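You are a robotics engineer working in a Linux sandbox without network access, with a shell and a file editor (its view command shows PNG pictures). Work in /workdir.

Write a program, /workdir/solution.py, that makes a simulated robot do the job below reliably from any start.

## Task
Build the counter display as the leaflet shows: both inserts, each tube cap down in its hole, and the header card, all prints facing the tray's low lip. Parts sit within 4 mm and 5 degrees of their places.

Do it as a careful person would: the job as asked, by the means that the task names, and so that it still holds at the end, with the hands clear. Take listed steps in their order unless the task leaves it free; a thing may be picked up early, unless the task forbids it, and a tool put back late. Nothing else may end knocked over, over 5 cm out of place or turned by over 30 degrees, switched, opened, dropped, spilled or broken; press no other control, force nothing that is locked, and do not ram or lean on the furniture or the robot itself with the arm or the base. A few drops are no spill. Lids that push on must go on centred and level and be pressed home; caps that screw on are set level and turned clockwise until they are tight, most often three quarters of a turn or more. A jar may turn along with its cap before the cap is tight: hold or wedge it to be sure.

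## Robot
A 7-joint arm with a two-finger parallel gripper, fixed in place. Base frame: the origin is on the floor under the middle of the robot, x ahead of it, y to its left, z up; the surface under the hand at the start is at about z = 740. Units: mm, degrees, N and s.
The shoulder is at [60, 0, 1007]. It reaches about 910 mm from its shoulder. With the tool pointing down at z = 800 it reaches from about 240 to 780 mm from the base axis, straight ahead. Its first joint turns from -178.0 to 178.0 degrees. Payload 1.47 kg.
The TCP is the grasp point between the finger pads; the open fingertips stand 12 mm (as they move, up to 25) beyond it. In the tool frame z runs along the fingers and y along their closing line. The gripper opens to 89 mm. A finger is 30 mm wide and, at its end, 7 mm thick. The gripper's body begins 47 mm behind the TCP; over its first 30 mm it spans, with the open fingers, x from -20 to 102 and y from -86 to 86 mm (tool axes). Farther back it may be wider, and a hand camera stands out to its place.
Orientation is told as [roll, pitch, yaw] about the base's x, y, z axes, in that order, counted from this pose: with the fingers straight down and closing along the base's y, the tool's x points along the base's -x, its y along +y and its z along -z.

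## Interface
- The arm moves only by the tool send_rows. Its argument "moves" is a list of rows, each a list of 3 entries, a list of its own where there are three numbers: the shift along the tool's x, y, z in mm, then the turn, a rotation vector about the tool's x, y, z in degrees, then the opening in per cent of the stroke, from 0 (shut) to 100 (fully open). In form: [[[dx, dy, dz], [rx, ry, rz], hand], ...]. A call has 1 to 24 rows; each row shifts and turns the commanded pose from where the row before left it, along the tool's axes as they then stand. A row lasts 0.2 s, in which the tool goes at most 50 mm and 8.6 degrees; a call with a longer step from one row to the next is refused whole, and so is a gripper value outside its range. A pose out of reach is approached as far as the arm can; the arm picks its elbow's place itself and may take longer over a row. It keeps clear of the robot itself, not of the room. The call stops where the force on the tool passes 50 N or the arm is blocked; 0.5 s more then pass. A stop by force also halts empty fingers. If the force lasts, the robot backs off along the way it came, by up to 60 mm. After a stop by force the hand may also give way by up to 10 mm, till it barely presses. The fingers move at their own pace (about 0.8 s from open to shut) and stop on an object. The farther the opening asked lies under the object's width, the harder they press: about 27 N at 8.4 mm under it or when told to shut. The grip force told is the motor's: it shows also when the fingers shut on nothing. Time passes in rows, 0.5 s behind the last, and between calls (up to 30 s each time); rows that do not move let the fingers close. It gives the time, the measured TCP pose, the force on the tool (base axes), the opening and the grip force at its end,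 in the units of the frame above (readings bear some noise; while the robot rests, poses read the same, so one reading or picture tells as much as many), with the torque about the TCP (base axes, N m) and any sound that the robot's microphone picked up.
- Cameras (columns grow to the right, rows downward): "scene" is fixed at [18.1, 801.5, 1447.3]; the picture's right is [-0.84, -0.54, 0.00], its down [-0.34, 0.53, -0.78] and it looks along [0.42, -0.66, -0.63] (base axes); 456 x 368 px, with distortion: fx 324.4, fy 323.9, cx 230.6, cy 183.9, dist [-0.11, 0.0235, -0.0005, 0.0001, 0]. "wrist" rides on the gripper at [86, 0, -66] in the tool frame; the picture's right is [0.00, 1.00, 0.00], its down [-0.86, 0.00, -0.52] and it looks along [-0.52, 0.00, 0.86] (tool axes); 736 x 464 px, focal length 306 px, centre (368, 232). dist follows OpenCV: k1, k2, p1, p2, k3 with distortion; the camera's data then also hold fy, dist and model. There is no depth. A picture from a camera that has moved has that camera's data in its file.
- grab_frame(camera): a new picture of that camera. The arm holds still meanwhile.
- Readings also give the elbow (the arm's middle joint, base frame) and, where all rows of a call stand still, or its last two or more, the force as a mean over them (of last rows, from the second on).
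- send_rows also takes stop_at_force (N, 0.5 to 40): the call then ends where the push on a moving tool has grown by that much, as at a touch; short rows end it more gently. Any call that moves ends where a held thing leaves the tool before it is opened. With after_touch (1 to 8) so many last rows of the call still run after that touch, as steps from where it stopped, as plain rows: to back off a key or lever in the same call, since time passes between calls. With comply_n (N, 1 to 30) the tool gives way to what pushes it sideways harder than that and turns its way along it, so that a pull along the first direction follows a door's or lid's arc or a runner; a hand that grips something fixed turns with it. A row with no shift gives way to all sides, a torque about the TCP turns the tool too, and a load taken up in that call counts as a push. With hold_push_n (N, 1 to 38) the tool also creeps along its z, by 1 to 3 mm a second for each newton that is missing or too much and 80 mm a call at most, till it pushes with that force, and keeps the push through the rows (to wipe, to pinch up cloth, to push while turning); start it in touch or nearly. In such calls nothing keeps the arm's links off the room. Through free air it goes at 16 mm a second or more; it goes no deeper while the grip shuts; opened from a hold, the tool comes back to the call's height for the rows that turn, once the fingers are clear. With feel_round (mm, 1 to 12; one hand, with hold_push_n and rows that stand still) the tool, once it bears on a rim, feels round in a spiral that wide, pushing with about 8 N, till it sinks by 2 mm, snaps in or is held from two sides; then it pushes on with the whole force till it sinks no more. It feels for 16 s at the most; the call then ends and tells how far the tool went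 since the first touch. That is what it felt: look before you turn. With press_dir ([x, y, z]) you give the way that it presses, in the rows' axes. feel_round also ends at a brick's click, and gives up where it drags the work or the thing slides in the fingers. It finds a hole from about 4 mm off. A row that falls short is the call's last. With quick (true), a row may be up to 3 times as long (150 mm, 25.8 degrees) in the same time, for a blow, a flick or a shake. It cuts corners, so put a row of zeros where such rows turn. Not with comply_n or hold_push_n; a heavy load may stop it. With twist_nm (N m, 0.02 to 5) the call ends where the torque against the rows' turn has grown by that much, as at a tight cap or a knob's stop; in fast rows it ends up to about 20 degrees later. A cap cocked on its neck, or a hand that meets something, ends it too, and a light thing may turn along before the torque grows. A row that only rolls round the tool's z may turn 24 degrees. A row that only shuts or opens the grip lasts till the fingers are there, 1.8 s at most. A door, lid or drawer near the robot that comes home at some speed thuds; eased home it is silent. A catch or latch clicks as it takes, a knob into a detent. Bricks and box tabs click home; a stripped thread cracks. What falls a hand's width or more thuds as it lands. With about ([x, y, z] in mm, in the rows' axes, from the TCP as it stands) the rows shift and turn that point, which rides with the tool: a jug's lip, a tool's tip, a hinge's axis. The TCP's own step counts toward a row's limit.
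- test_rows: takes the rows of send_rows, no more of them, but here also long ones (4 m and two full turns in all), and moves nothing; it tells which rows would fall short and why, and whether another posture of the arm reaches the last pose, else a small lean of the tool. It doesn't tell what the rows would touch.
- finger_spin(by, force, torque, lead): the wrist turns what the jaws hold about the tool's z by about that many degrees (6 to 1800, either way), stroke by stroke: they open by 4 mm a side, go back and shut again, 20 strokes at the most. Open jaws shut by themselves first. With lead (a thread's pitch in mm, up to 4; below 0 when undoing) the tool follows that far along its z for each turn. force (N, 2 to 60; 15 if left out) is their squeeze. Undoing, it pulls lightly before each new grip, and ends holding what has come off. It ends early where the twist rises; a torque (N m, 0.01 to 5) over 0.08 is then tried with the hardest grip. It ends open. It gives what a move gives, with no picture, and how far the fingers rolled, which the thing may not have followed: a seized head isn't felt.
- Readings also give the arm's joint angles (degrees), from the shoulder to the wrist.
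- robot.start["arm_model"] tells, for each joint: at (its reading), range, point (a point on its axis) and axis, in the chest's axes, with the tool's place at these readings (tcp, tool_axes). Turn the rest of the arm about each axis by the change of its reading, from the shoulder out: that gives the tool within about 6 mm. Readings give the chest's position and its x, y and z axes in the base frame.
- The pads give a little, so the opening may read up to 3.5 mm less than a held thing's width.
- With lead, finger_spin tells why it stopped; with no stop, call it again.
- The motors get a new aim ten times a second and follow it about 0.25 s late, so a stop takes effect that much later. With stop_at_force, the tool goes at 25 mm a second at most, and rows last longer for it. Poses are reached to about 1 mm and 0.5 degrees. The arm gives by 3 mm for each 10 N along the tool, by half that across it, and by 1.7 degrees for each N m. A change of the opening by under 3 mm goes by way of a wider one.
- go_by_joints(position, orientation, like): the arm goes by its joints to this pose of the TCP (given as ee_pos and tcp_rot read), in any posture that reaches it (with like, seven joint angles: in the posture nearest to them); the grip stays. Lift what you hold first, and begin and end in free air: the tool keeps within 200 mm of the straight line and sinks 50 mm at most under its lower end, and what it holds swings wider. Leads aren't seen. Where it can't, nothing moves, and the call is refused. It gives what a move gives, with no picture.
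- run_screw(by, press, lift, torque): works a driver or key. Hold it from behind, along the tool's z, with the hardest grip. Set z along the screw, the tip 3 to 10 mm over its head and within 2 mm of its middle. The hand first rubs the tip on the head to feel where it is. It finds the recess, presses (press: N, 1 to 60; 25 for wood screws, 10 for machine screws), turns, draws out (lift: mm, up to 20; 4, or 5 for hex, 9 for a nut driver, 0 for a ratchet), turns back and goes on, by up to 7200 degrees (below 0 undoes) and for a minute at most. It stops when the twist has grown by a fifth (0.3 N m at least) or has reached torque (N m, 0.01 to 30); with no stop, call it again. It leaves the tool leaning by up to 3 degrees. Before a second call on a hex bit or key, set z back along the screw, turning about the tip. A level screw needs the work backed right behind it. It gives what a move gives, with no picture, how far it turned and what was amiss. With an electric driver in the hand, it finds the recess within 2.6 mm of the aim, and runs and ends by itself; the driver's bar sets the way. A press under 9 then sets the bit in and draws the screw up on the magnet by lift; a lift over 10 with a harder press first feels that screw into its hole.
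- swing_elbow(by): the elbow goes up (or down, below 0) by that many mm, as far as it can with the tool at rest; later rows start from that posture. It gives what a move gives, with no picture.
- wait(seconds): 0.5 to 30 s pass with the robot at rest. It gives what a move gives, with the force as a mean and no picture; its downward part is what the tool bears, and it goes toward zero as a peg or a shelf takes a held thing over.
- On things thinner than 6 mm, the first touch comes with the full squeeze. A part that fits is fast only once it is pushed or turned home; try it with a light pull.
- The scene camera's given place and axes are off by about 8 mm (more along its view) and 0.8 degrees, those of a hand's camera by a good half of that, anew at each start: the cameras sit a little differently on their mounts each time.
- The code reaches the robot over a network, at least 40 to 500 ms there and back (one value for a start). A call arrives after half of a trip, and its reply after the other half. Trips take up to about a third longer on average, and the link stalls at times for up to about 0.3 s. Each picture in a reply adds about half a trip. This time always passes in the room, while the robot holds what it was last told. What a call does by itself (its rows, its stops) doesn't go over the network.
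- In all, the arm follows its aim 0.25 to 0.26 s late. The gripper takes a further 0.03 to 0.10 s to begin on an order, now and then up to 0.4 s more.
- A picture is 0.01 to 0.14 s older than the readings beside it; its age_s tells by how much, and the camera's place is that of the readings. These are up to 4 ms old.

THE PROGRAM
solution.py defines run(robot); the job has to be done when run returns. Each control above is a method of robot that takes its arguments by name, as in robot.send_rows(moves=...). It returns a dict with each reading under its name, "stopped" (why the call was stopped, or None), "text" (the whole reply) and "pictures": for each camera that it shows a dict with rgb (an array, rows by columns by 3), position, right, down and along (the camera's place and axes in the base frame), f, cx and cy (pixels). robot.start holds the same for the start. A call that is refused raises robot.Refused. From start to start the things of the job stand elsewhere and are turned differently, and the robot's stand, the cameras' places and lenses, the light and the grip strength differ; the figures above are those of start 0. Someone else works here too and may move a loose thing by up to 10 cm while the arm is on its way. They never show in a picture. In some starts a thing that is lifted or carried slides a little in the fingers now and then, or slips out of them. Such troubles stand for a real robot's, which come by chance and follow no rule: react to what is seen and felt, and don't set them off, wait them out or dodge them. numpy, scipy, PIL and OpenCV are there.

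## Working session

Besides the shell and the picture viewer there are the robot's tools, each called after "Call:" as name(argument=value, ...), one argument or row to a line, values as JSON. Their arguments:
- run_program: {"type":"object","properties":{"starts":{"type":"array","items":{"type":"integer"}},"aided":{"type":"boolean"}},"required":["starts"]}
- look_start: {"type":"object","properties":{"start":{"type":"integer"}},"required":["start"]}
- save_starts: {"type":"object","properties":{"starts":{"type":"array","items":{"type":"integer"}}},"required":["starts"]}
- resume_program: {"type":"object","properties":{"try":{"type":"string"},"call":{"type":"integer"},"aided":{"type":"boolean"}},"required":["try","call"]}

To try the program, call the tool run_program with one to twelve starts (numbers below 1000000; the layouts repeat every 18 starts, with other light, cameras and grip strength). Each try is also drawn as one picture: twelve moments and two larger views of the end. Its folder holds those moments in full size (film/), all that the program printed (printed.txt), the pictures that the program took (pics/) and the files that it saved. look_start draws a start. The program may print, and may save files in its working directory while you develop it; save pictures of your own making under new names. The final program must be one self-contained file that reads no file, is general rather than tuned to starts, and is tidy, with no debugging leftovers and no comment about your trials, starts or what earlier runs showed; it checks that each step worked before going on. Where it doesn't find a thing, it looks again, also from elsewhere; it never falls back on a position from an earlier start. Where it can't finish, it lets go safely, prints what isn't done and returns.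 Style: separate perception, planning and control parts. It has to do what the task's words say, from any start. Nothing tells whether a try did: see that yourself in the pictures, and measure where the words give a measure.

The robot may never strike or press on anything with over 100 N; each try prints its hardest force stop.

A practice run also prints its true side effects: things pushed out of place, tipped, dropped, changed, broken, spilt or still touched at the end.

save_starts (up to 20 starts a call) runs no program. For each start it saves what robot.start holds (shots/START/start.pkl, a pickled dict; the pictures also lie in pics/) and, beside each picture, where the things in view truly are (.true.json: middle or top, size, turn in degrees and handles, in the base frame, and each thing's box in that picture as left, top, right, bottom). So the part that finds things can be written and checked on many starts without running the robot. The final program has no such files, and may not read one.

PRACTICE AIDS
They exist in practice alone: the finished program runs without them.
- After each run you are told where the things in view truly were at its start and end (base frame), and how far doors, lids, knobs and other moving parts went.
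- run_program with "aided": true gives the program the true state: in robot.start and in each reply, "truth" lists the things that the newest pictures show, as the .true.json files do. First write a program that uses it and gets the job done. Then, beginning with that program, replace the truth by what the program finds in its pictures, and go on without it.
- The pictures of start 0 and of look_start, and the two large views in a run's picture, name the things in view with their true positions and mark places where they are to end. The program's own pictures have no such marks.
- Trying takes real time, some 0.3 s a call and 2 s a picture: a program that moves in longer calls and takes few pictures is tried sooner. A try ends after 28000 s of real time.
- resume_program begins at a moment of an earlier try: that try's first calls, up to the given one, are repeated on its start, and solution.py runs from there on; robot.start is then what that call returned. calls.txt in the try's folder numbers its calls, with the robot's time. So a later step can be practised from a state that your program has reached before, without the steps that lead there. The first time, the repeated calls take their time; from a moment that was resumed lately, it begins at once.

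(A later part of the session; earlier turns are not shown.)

```bash
cd /workdir && cat dev/src/a_head.py dev/src/b_parts.py
```

```text
"""Builds the counter display: two inserts, eight tubes and the header card go into the tray.

Units are millimetres, degrees and newtons. Poses are 4 x 4 matrices in the base frame.
"""
import collections
import copy
import itertools
from dataclasses import dataclass, field, replace

import cv2
import numpy as np
from scipy.sparse.csgraph import dijkstra
from scipy.spatial.transform import Rotation


# ======================================================================================
# Geometry
# ======================================================================================

UP = np.array([0.0, 0, 1])


def frame(at=(0, 0, 0), yaw=0.0, pitch=0.0, roll=0.0):
    """The pose at a point, rolled about x, then pitched about y, then turned about z."""
    pose = np.eye(4)
    pose[:3, :3] = Rotation.from_euler("xyz", [roll, pitch, yaw], degrees=True).as_matrix()
    pose[:3, 3] = at
    return pose


def twisted(twist):
    """The pose of a shift and a rotation vector."""
    pose = np.eye(4)
    pose[:3, :3] = Rotation.from_rotvec(twist[3:6], degrees=True).as_matrix()
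    pose[:3, 3] = twist[:3]
    return pose


def twist_between(start, end):
    """The shift and the rotation vector that lead from one pose to another, in the first one's axes."""
    step = inverse(start) @ end
    return np.r_[step[:3, 3], Rotation.from_matrix(step[:3, :3]).as_rotvec(degrees=True)]


def apart(one, other):
    """The distance and the angle between two poses."""
    twist = twist_between(one, other)
    return np.linalg.norm(twist[:3]), np.linalg.norm(twist[3:])


def shifted(pose, shift):
    moved = pose.copy()
    moved[:3, 3] += shift
    return moved


def raised(pose, height):
    return shifted(pose, (0, 0, height))


def inverse(pose):
    return np.linalg.inv(pose)


def placed(poses, points):
    """Points given in the axes of one pose, or of a stack of poses, in the base frame."""
    return points @ np.swapaxes(poses[..., :3, :3], -1, -2) + poses[..., None, :3, 3]


def heading(pose):
    """The azimuth of a pose's x axis."""
    return np.degrees(np.arctan2(pose[1, 0], pose[0, 0]))


def wrapped(angle):
    return (angle + 180) % 360 - 180


def unit(vectors):
    return vectors / np.maximum(np.linalg.norm(vectors, axis=-1, keepdims=True), 1e-9)


def lattice(xs, ys, zs):
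    return np.array(list(itertools.product(xs, ys, zs)), float)


def circle(radius, centre, count=24):
    angles = np.linspace(0, 2 * np.pi, count, endpoint=False)
    return np.c_[np.cos(angles), np.sin(angles), 0 * angles] * radius + centre


def ramp(values, low, high):
    return np.clip((values - low) / (high - low), 0, 1)


# ======================================================================================
# The parts and the leaflet's plan
# ======================================================================================
# A part's origin is the middle of its underside, z is up and the print faces -y.
# The underside of a tube is its cap.

TABLE_HEIGHT = 740.0
TRAY_FLOOR, TRAY_RIM = 4.0, 38.0
WELL_FRONT, WELL_BACK, SLOT_MIDDLE = -60.4, 53.7, 58.7
INSERT_LENGTH, INSERT_WIDTH = 189.0, 55.0
INSERT_HEIGHTS = {"tall insert": 54.0, "low insert": 32.0}
INSERT_PLACES = {"tall insert": WELL_BACK - 28.4, "low insert": WELL_FRONT + 29.2}
HOLE_PITCH, HOLE_RADIUS, HOLE_DEPTH = 47.0, 13.4, 18.0
HOLE_XS = HOLE_PITCH * np.array([-1.5, -0.5, 0.5, 1.5])
TUBE_LENGTH, CRIMP_WIDTH, CAP_RADIUS, CAP_HEIGHT = 100.0, 38.0, 12.0, 17.5
CARD_WIDTH, CARD_HEIGHT, CARD_THICKNESS, CARD_FOOT = 189.0, 200.0, 2.8, 8.0
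TUBE_ROWS = {"tall insert": ("cream", "cream", "pink", "pink"), "low insert": ("pink", "green", "green", "green")}


@dataclass
class Patch:
    """Points that show a colour, or any other colour, to a camera on the side that they face."""
    colour: str
    points: np.ndarray
    shown: bool = True
    facing: tuple = None


@dataclass
class Rim:
    """Points on the border of a coloured surface, with the directions out of it and in which it faces.

    In pictures the colour ends there, or gives way to a "darker" or "paler" one.
    """
    colour: str
    points: np.ndarray
    outward: np.ndarray
    facing: np.ndarray
    beyond: str = "darker"


@dataclass
class Rest:
    """A way in which a part rests: its pose in the axes of a spot, and the patches that it shows.

    The spot may be raised by several heights and be turned in several ways. The first patch lies
    at the spot and is tried with the print toward the robot; the second is the one that tells most about the turn.
    """
    pose: np.ndarray
    patches: list
    yaws: range
    pitches: range = range(1)
    rolls: range = range(1)
    heights: range = range(1)


@dataclass
class Shape:
    """What a part looks like and which room it takes.

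    pieces:  the corners of the convex pieces that make up the part; colour fills its outline
    boxes:   (pose, half size) of boxes that cover it
    rests:   the ways in which it rests, the usual one first
    grain:   the step in which it is sought
    sure:    the share of its edges that a close view must show for it to be there
    """
    pieces: list
    colour: str
    boxes: list
    rests: dict
    rims: list = field(default_factory=list)
    grain: float = 8.0
    sure: float = 0.55

    def __post_init__(self):
        self.corners = np.vstack(self.pieces)
        self.middle = (self.corners.min(0) + self.corners.max(0)) / 2


def box(xs, ys, zs, pose=np.eye(4)):
    low, high = np.array([xs, ys, zs], float).T
    return pose @ frame((low + high) / 2), (high - low) / 2


def both(half):
    return (-half, half)


def tray_shape():
    side = [(-63.5, 0), (63.5, 0), (63.5, TRAY_RIM), (24, TRAY_RIM), (-63.5, 20)]
    around = np.r_[lattice(both(110), (-45, 0, 45), [25]), lattice((-75, -25, 25, 75), both(75), [25])]
    patches = [Patch("brown", lattice([0], [0], (5, 15))),
               Patch("brown", lattice((-92, -45, 45, 92), (-56, 0, 56), [15])),
               Patch("brown", around, shown=False)]
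    boxes = [box(both(99), both(63.5), (0, 20)), box(both(99), (WELL_BACK, 63.5), (0, TRAY_RIM)),
             box((-99, -96), (-30, 63.5), (0, TRAY_RIM)), box((96, 99), (-30, 63.5), (0, TRAY_RIM))]
    corners = np.array([(x, y, z) for x in both(99) for y, z in side], float)
    return Shape([corners], "brown", boxes, {"upright": Rest(np.eye(4), patches, range(-90, 90, 6))}, sure=0.5)


def insert_shape(height):
    xs, ys = both(INSERT_LENGTH / 2), both(INSERT_WIDTH / 2)
    spokes = circle(1, (0, 0, 0), 32)
    rims = [Rim("tan", HOLE_RADIUS * spokes + (x, 0, height), -spokes, UP) for x in HOLE_XS]
    for sign in both(1):
        rims += [Rim("tan", lattice(np.linspace(-92, 92, 47), [sign * ys[1]], [height]), (0, sign, 0), UP),
                 Rim("tan", lattice([sign * xs[1]], np.linspace(-25, 25, 13), [height]), (sign, 0, 0), UP)]
    around = np.r_[lattice(both(103), (-15, 15), [height]), lattice((-70, 0, 70), both(36), [height])]
    patches = [Patch("tan", lattice([0], [0], [height])),
               Patch("tan", np.r_[lattice((-88, -47, 0, 47, 88), (-21, 21), [height]), lattice(both(47), [0], [height])]),
               Patch("bright tan", lattice(HOLE_XS, both(5), [height]), shown=False),
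               Patch("bright tan", around, shown=False)]
    rests = {"upright": Rest(np.eye(4), patches, range(-90, 90, 5)),
             "askew": Rest(frame((0, 0, -height)), patches, range(-90, 90, 9), range(-12, 13, 12), range(-30, 31, 15),
                           range(int(height), int(height) + 50, 9))}
    return Shape([lattice(xs, ys, (0, height))], "tan", [box(xs, ys, (0, height))], rests, rims, grain=6.0)


def tube_section(height):
    """Half the width and half the thickness of a tube at a height."""
    return np.array([np.interp(height, (CAP_HEIGHT, 93), (CAP_RADIUS, half)) for half in (CRIMP_WIDTH / 2, 0.8)])


def tube_face(xs, zs):
    """Points on a tube's printed face."""
    return np.array([(x, -0.85 * tube_section(z)[1], z) for x in xs for z in zs])


def tube_shape(colour):
    sections = [circle(1, (0, 0, z), 32) * (*tube_section(z), 1) for z in (0, CAP_HEIGHT, 36, 55, 74, 93, TUBE_LENGTH)]
    body = np.r_[tube_face(both(6), (30, 45)), tube_face(both(9), (60, 75))]
    beside = np.r_[lattice(both(20), [0], (10, 40)), lattice(both(25), [0], (70, 95)), lattice(both(8), [0], [109])]
    lying = [Patch(colour + " print", tube_face((-8, 0, 8), (42, 50, 58))), Patch(colour + " print", body),
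             Patch(colour, np.r_[tube_face((-12, 0, 12), [90]), tube_face(both(5), [24])]),
             Patch("white", tube_face((-5, 0, 5), (5, 11))), Patch("table", beside),
             Patch(colour, tube_face([0], (-8, 7)), shown=False)]
    standing = [Patch(colour + " print", lattice([0], [0], (30, 55, 80))), Patch(colour + " print", body * (1, 0, 1)),
                Patch(colour, lattice((-12, 0, 12), [0], [88])),
                Patch(colour, np.r_[lattice([0], both(20), (25, 55)), lattice(both(10), both(12), [95])], shown=False)]
    print_up = frame((0, 0, 8), roll=-98) @ frame((0, 0, -TUBE_LENGTH / 2))
    neck, crimp = Patch(colour + " print", lattice([0], [0], (22, 30))), Patch(colour, lattice([0], [0], (88, 92)))
    aloft = [Patch(colour + " print", lattice([0], [0], (45, 60, 75))), Patch(colour, lattice(both(14), [0], (88, 96))),
             Patch(colour, np.r_[lattice(both(26), [0], [92]), lattice(both(12), [0], [108])], shown=False)]
    rests = {"lying": Rest(print_up, lying, range(-180, 180, 10)),
             "upright": Rest(np.eye(4), standing, range(-90, 90, 10)),
             "askew": Rest(frame(pitch=90) @ frame((0, 0, -90)), [crimp, Patch("white", lattice([0], [0], (4, 12))), neck, *aloft],
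                           range(-180, 180, 12), range(-84, 61, 12), range(0, 180, 45), range(3, 140, 6)),
             "wedged": Rest(frame((0, 0, -12)), [neck, crimp, *aloft],
                            range(-90, 90, 20), range(-30, 31, 6), range(-30, 31, 6), range(-6, 9, 7))}
    boxes = [box(both(15.5), both(12.5), (0, 55)), box(both(CRIMP_WIDTH / 2), both(7.5), (55, TUBE_LENGTH))]
    spokes = circle(1, (0, 0, 0), 32)
    rims = [Rim("coloured", sections[1], -UP, spokes, "paler"), Rim("cap", sections[0], -UP, spokes)]
    return Shape([np.r_[pair] for pair in zip(sections, sections[1:])], "part", boxes, rests, rims, grain=5.0, sure=0.5)


def card_shape():
    xs, ys, front = both(CARD_WIDTH / 2), both(CARD_THICKNESS / 2), (0, -1, 0)
    patches = [Patch("card", lattice([0], [0], (55, 90)), facing=front),
               Patch("card", lattice((-84, -40, 40, 84), [0], (55, 90)), facing=front),
               Patch("card", lattice(both(80), [0], (10, 25)), facing=front),
               Patch("card", lattice(both(106), [0], (20, 60, 100)), shown=False, facing=front),
               Patch("pale", lattice(np.linspace(-80, 80, 7), [-3], (160, 188)), facing=front),
               Patch("white", lattice((-48, -16, 16, 48), [-16], [12]))]
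    rims = [Rim("lit board", lattice(np.linspace(-90, 90, 16), [y], [CARD_HEIGHT]), (0, np.sign(y), 0), UP) for y in ys]
    for x in xs:
        end, across = (np.sign(x), 0, 0), np.linspace(-0.6, 0.6, 4)
        rims += [*[Rim("board", lattice([x], [y], np.arange(10, CARD_HEIGHT, 8)), (0, np.sign(y), 0), end) for y in ys],
                 Rim("board", lattice([x], across, [0]), -UP, end),
                 Rim("board", lattice([x], across, [CARD_HEIGHT]), UP, end, "paler")]
    return Shape([lattice(xs, ys, (0, CARD_HEIGHT))], "print", [box(xs, ys, (0, CARD_HEIGHT))],
                 {"upright": Rest(frame((0, 0, CARD_FOOT), roll=2), patches, range(-180, 180, 5))}, rims, sure=0.3)


def block_shape():
    xs, ys = both(60), both(35)
    return Shape([lattice(xs, ys, (0, 34))], "white", [box(xs, ys, (0, 34))], {})


def obstacle_shape():
    return Shape([lattice(both(40), both(40), (0, 60))], "part", [box(both(40), both(40), (0, 60))], {})


def leaflet_shape():
    slant = frame(roll=-27)
    sheet = lambda xs, zs: placed(slant, lattice(xs, [0], zs))
    patches = [Patch("table", lattice([0], [-14], [0])),
               Patch("paper", sheet(np.linspace(-195, 195, 9), [9])),
               Patch("paper", sheet(both(198), (40, 80, 120))),
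               Patch("coloured", sheet((35, 50, 65, 130, 150, 170), (42, 58))),
               Patch("table", lattice(np.linspace(-195, 195, 7), [-14], [0])),
               *[Patch("table", sheet([x], (3, 12, 21, 30))) for x in both(226)]]
    corners = np.r_[sheet(both(210), (0, 297)), lattice(both(210), [193], [0])]
    boxes = [box(both(210), (0, 60), (0, 297), slant), box(both(210), (60, 193), (0, 110))]
    return Shape([corners], "paper", boxes, {"upright": Rest(np.eye(4), patches, range(-135, -45, 3))}, grain=10.0)


def tin_shape():
    patches = [Patch("blue", lattice([0], [0], (15, 35))), Patch("blue", circle(22, (0, 0, 20), 8)),
               Patch("blue", circle(55, (0, 0, 5), 8), shown=False)]
    corners = np.r_[circle(35, (0, 0, 0)), circle(35, (0, 0, 110))]
    return Shape([corners], "part", [box(both(40), both(40), (0, 120))], {"upright": Rest(np.eye(4), patches, range(1))})


SHAPES = {"tray": tray_shape(), "card": card_shape(), "block": block_shape(), "leaflet": leaflet_shape(),
          "tin": tin_shape(), "obstacle": obstacle_shape(),
          **{name: insert_shape(height) for name, height in INSERT_HEIGHTS.items()},
          **{colour + " tube": tube_shape(colour) for colour in ("cream", "pink", "green")}}


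@dataclass(eq=False)
class Thing:
    """A part in the room. rest is how it rests, or "held", or "built" once in the display.

    riders are things that move with it, with their poses in its axes.
    """
    kind: str
    pose: np.ndarray
    rest: str = "upright"
    riders: tuple = ()

    @property
    def shape(self):
        return SHAPES[self.kind]

    @property
    def middle(self):
        return placed(self.pose, self.shape.middle[None])[0]

    @property
    def is_tube(self):
        return self.kind.endswith("tube")

    def at(self, pose, rest=None):
        return replace(self, pose=pose, rest=rest or self.rest)


def block_of(card):
    """The slotted block in which a card stands."""
    level = frame((*card.pose[:2, 3], card.pose[2, 3] - CARD_FOOT), heading(card.pose))
    return Thing("block", level)


def solids(things):
    """The boxes that cover some things: poses that map into each box's axes, and half sizes."""
    boxes = [(inverse(thing.pose @ pose), half) for thing in things for pose, half in thing.shape.boxes]
    return np.reshape([pose for pose, _ in boxes], (-1, 4, 4)), np.reshape([half for _, half in boxes], (-1, 3))
```

```bash
cd /workdir && cat dev/src/c_see.py dev/src/d_stock.py
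```

```text
# ======================================================================================
# Perception
# ======================================================================================

# How far a fit may move a thing: shifts along, then turns about, its level axes or those of the fingers.
ON_TABLE = np.array([30, 30, 0, 0, 0, 15.0])
LEANING = np.array([30, 30, 0, 3, 0, 15.0])
ASKEW = np.array([30, 30, 15, 20, 20, 20.0])
BETWEEN_PADS = np.array([10, 1, 10, 1, 10, 0.5])
DANGLING = np.array([5, 0.2, 0.15, 2, 1.2, 0])
HANGING = np.array([5, 0.15, 0.5, 2, 3, 0.1])
NESTED = np.array([1, 1, 0, 0, 0, 0.5])
IN_SLOT = np.array([1.5, 1, 0, 2, 0, 0.5])
MOUNT_SPREAD = np.array([6, 6, 12, 0.8, 0.8, 0.8])
SPOTS_ASKEW = 1500


def colour_maps(rgb, grey):
    """For each named colour, how well each pixel shows it (0 to 1), judged against the table's grey."""
    red, green, blue = np.moveaxis(np.log((rgb + 6) / (grey + 6)), -1, 0)
    hue = np.degrees(np.arctan2(blue - green, red - green))
    strength, light = np.hypot(blue - green, red - green), green

    def tint(low, high, least):
        return ramp(hue, low - 4, low + 4) * ramp(hue, high + 4, high - 4) * ramp(strength, 0.7 * least, 1.3 * least)

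    plain = ramp(strength, 0.14, 0.08)
    maps = {"plain": plain * ramp(light, -1.2, -0.9), "coloured": 1 - plain,
            "white": plain * ramp(light, 0.15, 0.3), "cap": ramp(strength, 0.34, 0.24) * ramp(light, -0.9, -0.6),
            "table": plain * ramp(light, 0.38, 0.24) * ramp(light, -1.2, -0.9),
            "paper": ramp(strength, 0.2, 0.14) * ramp(light, 0.1, 0.24),
            "pale": ramp(strength, 0.3, 0.22) * ramp(light, 0.05, 0.25),
            "brown": tint(-56, -15, 0.17) * ramp(light, -0.1, -0.3),
            "card": tint(-62, -20, 0.09) * ramp(light, 0.2, 0.0),
            "tan": tint(-74, -46, 0.24),
            "pink": tint(-22, 30, 0.13), "green": tint(-170, -98, 0.13), "blue": tint(105, 165, 0.3),
            "cream": tint(-92, -44, 0.09),
            "board": tint(-95, -35, 0.1) * ramp(strength, 0.36, 0.28) * ramp(light, -0.7, -0.5),
            "black": ramp(light, -0.8, -1.0) * ramp(strength, 0.3, 0.2)}
    maps.update({"cream print": np.maximum(maps["cream"], maps["brown"]), "pink print": maps["pink"],
                 "green print": maps["green"], "cream": maps["cream"] * ramp(strength, 0.44, 0.35)})
    maps["bright tan"] = maps["tan"] * ramp(light, -0.2, 0.0)
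    maps["lit board"] = np.maximum(maps["board"], maps["pale"])
    maps["part"] = np.maximum(maps["coloured"], maps["white"])
    maps["print"] = np.maximum(maps["card"], maps["pale"])
    return {name: (255 * values).astype(np.uint8) for name, values in maps.items()}


class View:
    """One picture of the wrist camera, taken at a pose of the tool."""

    def __init__(self, picture, tool, eye):
        self.eye, self.given = eye, tool @ eye.given
        self.focal, self.centre = picture["f"], np.array([picture["cx"], picture["cy"]]) - 0.5
        self.rgb = cv2.GaussianBlur(np.asarray(picture["rgb"], np.float32), (0, 0), 0.6)
        self.maps = colour_maps(cv2.GaussianBlur(self.rgb, (0, 0), 0.7), self._table_grey())
        self.open = ~self._hand()

    @property
    def pose(self):
        return self.given @ self.eye.mount

    def project(self, points, pose=None):
        """The pixels of some points; those that are not in front of the lens fall far outside."""
        pose = self.pose if pose is None else pose
        seen = (points - pose[:3, 3]) @ pose[:3, :3]
        ahead = seen[..., 2:] > 15
        return np.where(ahead, seen[..., :2] / np.where(ahead, seen[..., 2:], 1) * self.focal + self.centre, -1e4)

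    def lookup(self, image, pixels):
        """The values of an image at the nearest pixels, zero outside it."""
        height, width = image.shape[:2]
        column, row = np.moveaxis(np.rint(pixels).astype(int), -1, 0)
        inside = (column > 1) & (column < width - 2) & (row > 1) & (row < height - 2)
        return image[row * inside, column * inside] * inside

    def colours(self, pixels):
        return cv2.remap(self.rgb, pixels.astype(np.float32), None, cv2.INTER_LINEAR, borderMode=cv2.BORDER_REPLICATE)

    def hides(self, things, points):
        """Which points lie behind or in any of the things, or close to the outline of a held one."""
        into, half = solids(things)
        half = half + np.reshape([1.5 * (thing.rest == "held") for thing in things for _ in thing.shape.boxes], (-1, 1))
        start, end = placed(into, self.pose[None, :3, 3]), placed(into, points)
        along = end - start + 1e-9
        low, high = (-half[:, None] - start) / along, (half[:, None] - start) / along
        enters, leaves = np.minimum(low, high).max(-1), np.maximum(low, high).min(-1)
        return ((enters < leaves) & (enters < 0.995) & (leaves > 0)).any(0)

    def cover(self, thing):
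        """Takes a thing's outline out of the part of the picture that is looked at."""
        corners = thing.shape.corners
        spokes = np.linspace(corners, corners.mean(0), 12).reshape(-1, 3)
        pixels = self.project(placed(thing.pose, spokes))
        pixels = pixels[pixels[:, 0] > -1e4]
        if len(pixels) > 2:
            mask = np.zeros(self.open.shape, np.uint8)
            cv2.fillConvexPoly(mask, cv2.convexHull(pixels.astype(np.int32)), 1)
            self.open = self.open & (cv2.dilate(mask, np.ones((5, 5), np.uint8)) == 0)

    def _table_grey(self):
        """The table's colour in this picture: the commonest one near the last known."""
        pixels = self.project(lattice(range(400, 780, 6), range(-330, 560, 6), [self.eye.table]))
        pixels = pixels[self.lookup(np.ones(self.rgb.shape[:2], bool), pixels)]
        if len(pixels) > 150:
            seen = np.log(self.colours(pixels[:, None])[:, 0] + 6)
            seen = seen[seen[:, 1] > np.log(55)]
            grey = np.median(seen, 0) if self.eye.grey is None else np.log(self.eye.grey + 6)
            for spread in (0.14, 0.08, 0.06):
                off = seen - grey
                alike = seen[(np.ptp(off, axis=1) < spread) & (np.abs(off[:, 1]) < 0.3)]
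                if len(alike) > 60:
                    grey = np.median(alike, 0)
            if self.eye.grey is None:
                self.eye.grey = np.exp(grey) - 6
            return (np.exp(grey) - 6).astype(np.float32)
        return np.float32([120, 120, 120] if self.eye.grey is None else self.eye.grey)

    def _hand(self):
        black = (self.maps["black"] > 128).astype(np.uint8)
        black[:int(self.centre[1]) + 25] = 0
        black = cv2.morphologyEx(black, cv2.MORPH_OPEN, np.ones((7, 7), np.uint8))
        black = cv2.morphologyEx(black, cv2.MORPH_CLOSE, np.ones((9, 9), np.uint8))
        return cv2.dilate(black, np.ones((9, 9), np.uint8)) > 0


@dataclass
class Edges:
    """Points of a thing, in its own axes, with the edges found for them in one view."""
    view: View
    points: np.ndarray
    normals: np.ndarray
    pixels: np.ndarray
    sought: int

    def misfit(self, pose, camera=None):
        return ((self.view.project(placed(pose, self.points), camera) - self.pixels) * self.normals).sum(1)


def silhouette(view, thing):
    """Points along a thing's outline in a view, with the outward normals there."""
    points, normals, hulls = [], [], []
    for corners in thing.shape.pieces:
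        pixels = view.project(placed(thing.pose, corners))
        if pixels.min() <= -1e4:
            return np.zeros((0, 3)), np.zeros((0, 2))
        first = cv2.convexHull(pixels.astype(np.float32), returnPoints=False)[:, 0]
        second = np.roll(first, -1)
        sides = pixels[second] - pixels[first]
        outward = unit(sides[:, ::-1] * (1, -1))
        outward *= np.sign((outward * (pixels[first] - pixels[first].mean(0))).sum(1, keepdims=True))
        ends = np.r_[0, np.cumsum(np.minimum(np.linalg.norm(sides, axis=1), 300))]
        side, share = np.divmod(np.interp(np.arange(1, ends[-1], 3), ends, np.arange(len(ends))), 1)
        side = side.astype(int)
        points.append(corners[first[side]] + share[:, None] * (corners[second[side]] - corners[first[side]]))
        normals.append(outward[side])
        hulls.append((outward, (outward * pixels[first]).sum(1)))
    points, normals = np.vstack(points), np.vstack(normals)
    pixels = view.project(placed(thing.pose, points))
    outer = np.all([(pixels @ outward.T - levels).max(1) > -0.15 for outward, levels in hulls], axis=0)
    return points[outer], normals[outer]


def rim_line(view, thing, rim):
    """The points of a rim that face the camera, with the normals that lead away from its colour."""
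    pixels, ahead, outside = (view.project(placed(thing.pose, rim.points + step))
                              for step in (0, np.cross(rim.outward, rim.facing), rim.outward))
    normals = unit((ahead - pixels)[:, ::-1] * (1, -1))
    normals *= np.sign(((outside - pixels) * normals).sum(1, keepdims=True))
    seen = ((placed(inverse(thing.pose), view.pose[None, :3, 3]) - rim.points) * rim.facing).sum(1) > 0
    return rim.points[seen], normals[seen]


def find_edges(view, thing, line, colour, reach, blockers, beyond=None):
    """Seeks, along each normal of a line, the strongest step from a colour to another, or to a darker or paler one."""
    points, normals = line
    world = placed(thing.pose, points)
    pixels = view.project(world)
    free = view.lookup(view.open, pixels) & ~view.hides(blockers, world)
    points, normals, pixels = points[free], normals[free], pixels[free]
    if not len(points):
        return Edges(view, points, normals, pixels, 0)
    offsets = np.arange(-reach, reach + 0.01, 0.25)
    along = lambda extra: pixels[:, None] + normals[:, None] * (offsets[None, :, None] + extra)
    step = np.linalg.norm(view.colours(along(0.9)) - view.colours(along(-0.9)), axis=-1)
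    inner, outer = (view.lookup(view.maps[colour], along(extra)).astype(int) for extra in (-2.2, 2.2))
    ends = outer < inner - 80
    if beyond == "darker":
        ends |= view.colours(along(2.2)).sum(-1) < 0.82 * view.colours(along(-2.2)).sum(-1)
    elif beyond == "paler":
        ends |= view.colours(along(2.2)).min(-1) > 1.18 * view.colours(along(-2.2)).min(-1)
    peak = (step >= np.roll(step, 1, 1)) & (step >= np.roll(step, -1, 1)) & (np.abs(offsets) < reach)
    merit = step * (peak & ends & (inner > 110) & view.lookup(view.open, along(2.2))) * (1 - 0.3 * np.abs(offsets) / reach)
    best, rows = merit.argmax(1).clip(1, len(offsets) - 2), np.arange(len(points))
    before, here, after = (step[rows, best + k] for k in (-1, 0, 1))
    offset = offsets[best] + 0.125 * (after - before) / np.maximum(2 * here - before - after, 1e-3)
    found = merit[rows, best] > 9
    return Edges(view, points[found], normals[found], (pixels + normals * offset[:, None])[found], len(points))


def edges_of(view, thing, reach, blockers):
    """The edges of a thing in a view. Those that lie in shadow or against a like colour are left out."""
    shape, facing = thing.shape, -unit(view.pose[:3, 3] - thing.middle) @ thing.pose[:3, 1]
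    (points, normals), rims = silhouette(view, thing), shape.rims
    wanted, colour = np.full(len(points), thing.rest in shape.rests), shape.colour
    if thing.kind == "card":
        wanted[:] = facing > 0.2
        rims = rims if abs(facing) < 0.06 else []
        blockers = [*blockers, block_of(thing)] if thing.rest == "upright" else blockers
    elif thing.is_tube:
        dangling = thing.rest == "held" and abs(facing) < 0.2
        wanted = (thing.rest in ("lying", "askew")) | ((points[:, 2] > CAP_HEIGHT) & (not dangling))
        rims = rims if dangling else rims[:1]
        colour = thing.kind.replace("tube", "print") if thing.rest in ("upright", "wedged") else colour
    lines = [((points[wanted], normals[wanted]), colour, "darker" if thing.is_tube else None)]
    lines += [(rim_line(view, thing, rim), rim.colour, rim.beyond) for rim in rims]
    return [find_edges(view, thing, line, colour, reach, blockers, beyond) for line, colour, beyond in lines if len(line[0])]


def joint_edges(view, thing, reach, blockers):
    """The edges of a thing and of the inserts that ride in it, all as points of the thing."""
    group = [thing, *[rider.at(thing.pose @ rider.pose) for rider in thing.riders]]
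    return [replace(found, points=placed(inverse(thing.pose) @ part.pose, found.points))
            for part in group if part is thing or part.kind in INSERT_HEIGHTS
            for found in edges_of(view, part, reach, [*blockers, *[other for other in group if other is not part]])]


def adjusted(misfit, values, spread, scale):
    """The values, expected within a spread around zero, that make the misfits small; outliers count for little."""
    errors = misfit(values)
    slopes = np.stack([(misfit(values + 0.01 * step) - errors) / 0.01 for step in np.eye(len(values))], axis=1)
    change = np.zeros(len(values))
    for _ in range(8):
        weighted = slopes.T / (1 + ((errors + slopes @ change) / scale) ** 2)
        change = -np.linalg.solve(weighted @ slopes + np.diag(spread ** -2.0), weighted @ errors + values / spread ** 2)
    return values + change


@dataclass
class Fit:
    """A thing at a fitted pose, with how many of its edges were found there, and their share of those in view."""
    thing: Thing
    count: int
    share: float


def nudged(thing, twist, pivot=None):
    """A thing's pose after a twist in the axes of a pivot, by default the level ones at its origin."""
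    pivot = frame(thing.pose[:3, 3], heading(thing.pose)) if pivot is None else pivot
    return pivot @ twisted(twist) @ inverse(pivot) @ thing.pose


class Eye:
    """Finds things in views. Learns how the camera really sits on the hand and how high the table is."""

    def __init__(self, picture, tool):
        camera = frame(picture["position"])
        camera[:3, :3] = Rotation.from_matrix(np.transpose([picture["right"], picture["down"], picture["along"]])).as_matrix()
        self.given, self.mount = inverse(tool) @ camera, np.eye(4)
        self.table = TABLE_HEIGHT
        self.grey = None

    @staticmethod
    def likeness(views, patches, poses):
        """For each pose, how well the views show the patches (0 to 1); unseen patches count for little."""
        total = np.zeros(len(poses))
        for patch in patches:
            world = placed(poses, patch.points)
            shown, seen = np.zeros(world.shape[:2]), np.zeros(world.shape[:2])
            for view in views:
                pixels = view.project(world)
                weight = view.lookup(view.open, pixels).astype(float)
                if patch.facing is not None:
                    sight = unit(view.pose[:3, 3] - world)
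                    weight *= ramp((sight * (poses[:, :3, :3] @ patch.facing)[:, None]).sum(-1), 0.08, 0.3)
                shown += weight * view.lookup(view.maps[patch.colour], pixels) / 255
                seen += weight
            share = (shown if patch.shown else seen - shown) / np.maximum(seen, 1e-6)
            trust = np.minimum(seen, 1)
            total += np.log(0.02 + 0.98 * ((share * trust).sum(1) + 0.1) / (trust.sum(1) + 0.3))
        return np.exp(total / len(patches))

    def shows(self, views, thing):
        """How well the views show a thing at its pose; a tube may lie on either face."""
        poses = [thing.pose, thing.pose @ frame(yaw=180)] if thing.is_tube else [thing.pose]
        return self.likeness(views, thing.shape.rests[thing.rest].patches, np.array(poses)).max()

    def misses(self, view, thing, others):
        """Whether a view shows the whole place of a thing that rests on the table, and the thing is not there."""
        if thing.rest not in ("lying", "upright"):
            return False
        points = placed(thing.pose, thing.shape.rests[thing.rest].patches[1].points)
        sight = view.pose[:3, 3] - thing.middle
        if np.linalg.norm(sight) > 520 or unit(sight) @ (-thing.pose[:3, 1] if thing.kind == "card" else (0, 0, 1)) < 0.45:
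            return False
        clear = view.lookup(view.open, view.project(points)) & ~view.hides(others, points)
        return clear.all() and self.shows([view], thing) < 0.35

    def search(self, views, kind, rest, spots, count=1):
        """The likeliest poses of a kind of thing near some spots, as (likeness, thing)."""
        shape = SHAPES[kind]
        way = shape.rests[rest]

        def posed(places):
            poses = np.tile(np.eye(4), (len(places), 1, 1))
            poses[:, :3, :3] = Rotation.from_euler("xyz", places[:, 3:], degrees=True).as_matrix()
            poses[:, :3, 3] = places[:, :3]
            return poses @ way.pose

        def rated(places, patches):
            parts = np.array_split(places, len(places) // 20000 + 1) if len(places) else []
            return np.concatenate([[]] + [self.likeness(views, patches, posed(part)) for part in parts])

        spots = np.vstack([spots + height * UP for height in way.heights])
        scores = rated(np.c_[spots, np.tile((0, 0, -90), (len(spots), 1))], way.patches[:1])
        best = np.argsort(-scores)[:SPOTS_ASKEW if rest == "askew" else None]
        spots = spots[best[scores[best] > 0.4]]
        turns = lattice(way.rolls, way.pitches, way.yaws)
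        places = np.c_[np.repeat(spots, len(turns), 0), np.tile(turns, (len(spots), 1))]
        places = places[rated(places, way.patches[1:2]) > 0.5]
        scores, found = rated(places, way.patches), []
        steps = [shape.grain] * 2 + [span.step * (len(span) > 1) for span in (way.heights, way.rolls, way.pitches, way.yaws)]
        around = np.random.default_rng(0).uniform(-0.7, 0.7, (400, 6)) * steps
        while len(found) < count and scores.max(initial=0) > 0.3:
            near = places[scores.argmax()] + around
            fine = rated(near, way.patches)
            thing = Thing(kind, posed(near[fine >= fine.max() - 0.01].mean(0, keepdims=True))[0], rest)
            found.append((fine.max(), thing))
            middles = placed(inverse(thing.pose) @ posed(places), shape.middle[None])[:, 0]
            scores[(np.abs(middles - shape.middle) < np.ptp(shape.corners, axis=0) / 2 + 12).all(1)] = 0
        return sorted(found, key=lambda entry: -entry[0])

    def fit(self, views, thing, freedom=ON_TABLE, blockers=(), reaches=(7, 4, 2, 2), pivot=None):
        """Moves a thing till its edges lie on those in the views."""
        axes = np.eye(6)[freedom > 0]
        values, moved = np.zeros(len(axes)), thing
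        for reach in reaches:
            edges = [found for view in views for found in joint_edges(view, moved, reach, blockers)]

            def misfit(trial):
                pose = nudged(thing, trial @ axes, pivot)
                return np.concatenate([[]] + [found.misfit(pose) for found in edges])

            values = adjusted(misfit, values, axes @ freedom, max(0.5, reach / 4))
            moved = thing.at(nudged(thing, values @ axes, pivot))
        count = sum((np.abs(found.misfit(moved.pose)) < 1).sum() for found in edges)
        return Fit(moved, count, count / max(20, sum(found.sought for found in edges)))

    def best_fit(self, view, thing, freedom, starts, blockers=(), pivot=None):
        """Of the fits that begin at some twists away from a thing's pose, the one that explains most edges."""
        fits = [self.fit([view], thing.at(nudged(thing, np.array(start, float), pivot)), freedom, blockers,
                         (12, 7, 4, 2, 2), pivot) for start in starts]
        return max(fits, key=lambda fit: (fit.share > thing.shape.sure, fit.count))

    def steady_fit(self, view, thing, freedom, starts, blockers):
        """The fit of a thing that has most likely stayed where it was; a far one has to explain clearly more edges."""
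        near = self.fit([view], thing, freedom, blockers, (4, 2, 2))
        far = self.best_fit(view, thing, freedom, starts, blockers)
        return far if far.count > 1.2 * near.count else near

    def calibrate(self, views, things, blockers=(), reaches=(6, 4, 2, 2)):
        """Fits the camera's mount and the places of some things on the table to the views, all at once."""
        spread = np.r_[MOUNT_SPREAD, np.tile(ON_TABLE[[0, 1, 5]], len(things))]

        def posed(trial):
            return [nudged(thing, np.r_[x, y, 0, 0, 0, yaw]) for thing, (x, y, yaw) in zip(things, trial[6:].reshape(-1, 3))]

        for reach in reaches:
            pairs = [(thing, found) for thing in things for view in views
                     for found in edges_of(view, thing, reach, [other for other in blockers if other is not thing])]

            def misfit(trial):
                cameras = {view: view.given @ twisted(trial) for view in views}
                poses = dict(zip(things, posed(trial)))
                return np.concatenate([[]] + [found.misfit(poses[thing], cameras[found.view]) for thing, found in pairs])

            start = np.r_[twist_between(np.eye(4), self.mount), np.zeros(3 * len(things))]
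            values = adjusted(misfit, start, spread, max(0.5, reach / 4))
            for thing, pose in zip(things, posed(values)):
                thing.pose = pose
            self.mount = twisted(values)


WORK_AREA = ((200, 1050), (-560, 780))
LIKELY, SUPPORTED, FEW_EDGES = 0.62, 0.3, 22
OFF_TABLE = ("askew", "wedged")
PARTS = collections.Counter(["card", "tray", *INSERT_HEIGHTS, *[colour + " tube" for row in TUBE_ROWS.values() for colour in row]])


def area_around(point, radius):
    return [(value - radius, value + radius) for value in point[:2]]


def table_spots(eye, kind, area):
    """The spots at which a kind of thing is sought in an area (x range, y range) of the table."""
    return lattice(*[np.arange(*span, SHAPES[kind].grain) for span in area], [eye.table])


def insert_spots(things, xs, ys):
    """Spots on the tops of the inserts among some things."""
    return [placed(thing.pose, lattice(xs, ys, [INSERT_HEIGHTS[thing.kind]])) for thing in things if thing.kind in INSERT_HEIGHTS]


def resting_spots(eye, kind, rest, area, others):
    """Where a thing may rest. A tube may also stand on an insert, or be wedged in one of its holes."""
    if rest == "wedged":
        return np.vstack(insert_spots(others, HOLE_XS, [0]))
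    perched = rest == "upright" and kind.endswith("tube")
    return np.vstack([table_spots(eye, kind, area), *insert_spots(others if perched else [], range(-90, 91, 5), range(-25, 26, 5))])


def masked(views, things):
    """Copies of some views in which the things are not looked at."""
    copies = [copy.copy(view) for view in views]
    for view, thing in itertools.product(copies, things):
        view.cover(thing)
    return copies


def resting_freedom(thing):
    return ASKEW if thing.rest in OFF_TABLE else LEANING if thing.kind == "card" else ON_TABLE


def variants(thing):
    """The poses that a thing's colours don't tell apart."""
    return [thing, thing.at(thing.pose @ frame(yaw=180))] if thing.kind == "tray" else [thing]


def print_side(views, tube, others):
    """1 if the views show a tube's dark label on the side that its pose tells, -1 if on the other, 0 if they don't tell."""
    votes = 0
    for view in views:
        side = -unit(view.pose[:3, 3] - tube.middle) @ tube.pose[:3, 1]
        points = placed(tube.pose, tube_face(np.linspace(-8, 8, 9), (41, 32, 83, 90)) * (1, np.sign(side), 1))
        pixels = view.project(points)
        if abs(side) > 0.5 and view.lookup(view.open, pixels).all() and not view.hides(others, points).any():
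            label, beyond = view.colours(pixels[:, None]).sum(-1).reshape(-1, 2).T
            contrast = np.median(label / np.maximum(beyond, 1))
            votes += np.sign(side) * (1 if contrast < 0.72 else -1 if contrast > 0.84 else 0)
    return np.sign(votes)


def fills_hole(view, tube):
    """Whether a tube is in the hole in which it should stand; an empty hole is far darker than the insert's top."""
    rings = (circle(radius, (0, 0, HOLE_DEPTH)) for radius in (HOLE_RADIUS / 3, HOLE_RADIUS + 6))
    hole, top = (np.median(view.colours(view.project(placed(tube.pose, ring))[:, None]).sum(-1)) for ring in rings)
    return hole > 0.48 * top


def sightings(eye, views, kind, area, others, rests, count=1):
    """Up to count things of a kind that rest in an area, best first; others are known and not sought.

    It takes views from several sides to find a thing that rests askew, or a tube that is wedged in a hole.
    Such a tube counts as upright.
    """
    others = [other for other in others if other.kind not in ("block", "obstacle")]
    rated = []
    for rest in rests:
        aloft = rest in OFF_TABLE or (rest == "upright" and kind.endswith("tube"))
        clear = masked(views, [other for other in others if not aloft or other.kind in (kind, "leaflet", "card")])
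        for likeness, rough in eye.search(clear, kind, rest, resting_spots(eye, kind, rest, area, others), count + 3):
            for variant in variants(rough) if likeness > LIKELY else []:
                fit = eye.fit(clear, variant, resting_freedom(variant), others, (10, 7, 4, 2, 2) if aloft else (7, 4, 2, 2))
                likeness = eye.shows(clear, fit.thing)
                if likeness > LIKELY and fit.count > FEW_EDGES and fit.share * (likeness if rough.is_tube else 1) > SUPPORTED:
                    rated.append((likeness * fit.share * (0.85 if aloft else 1), fit.thing))
    found = []
    for _, thing in sorted(rated, key=lambda entry: -entry[0]):
        if len(found) < count and all(np.linalg.norm(thing.middle - other.middle) > 22 for other in found + others):
            reversed_tube = thing.is_tube and print_side(views, thing, others) < 0
            found.append(thing.at(thing.pose @ frame(yaw=180 * reversed_tube), "upright" if thing.rest == "wedged" else None))
    return found


def stock_of(eye, views):
    """Finds everything on the table in the first views, and roughly the camera's mount with it."""

    def roughly(kind, seen, count=1, rest="upright"):
        found = eye.search(seen, kind, rest, table_spots(eye, kind, WORK_AREA), count)
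        return [thing for likeness, thing in found if likeness > LIKELY]

    clear = masked(views, roughly("leaflet", views) + roughly("card", views))
    large = roughly("tray", clear) + roughly("tall insert", clear, 2)
    tubes = [tube for kind, count in PARTS.items() if "lying" in SHAPES[kind].rests
             for tube in roughly(kind, masked(clear, large), count, "lying")]
    eye.calibrate(clear, tubes, reaches=(12, 9, 6, 4, 2))
    things = roughly("leaflet", views) + roughly("tin", views)
    for kind, count in PARTS.items():
        things += sightings(eye, views, kind, WORK_AREA, things, [next(iter(SHAPES[kind].rests))], count)
    return things + [block_of(thing) for thing in things if thing.kind == "card"]
```

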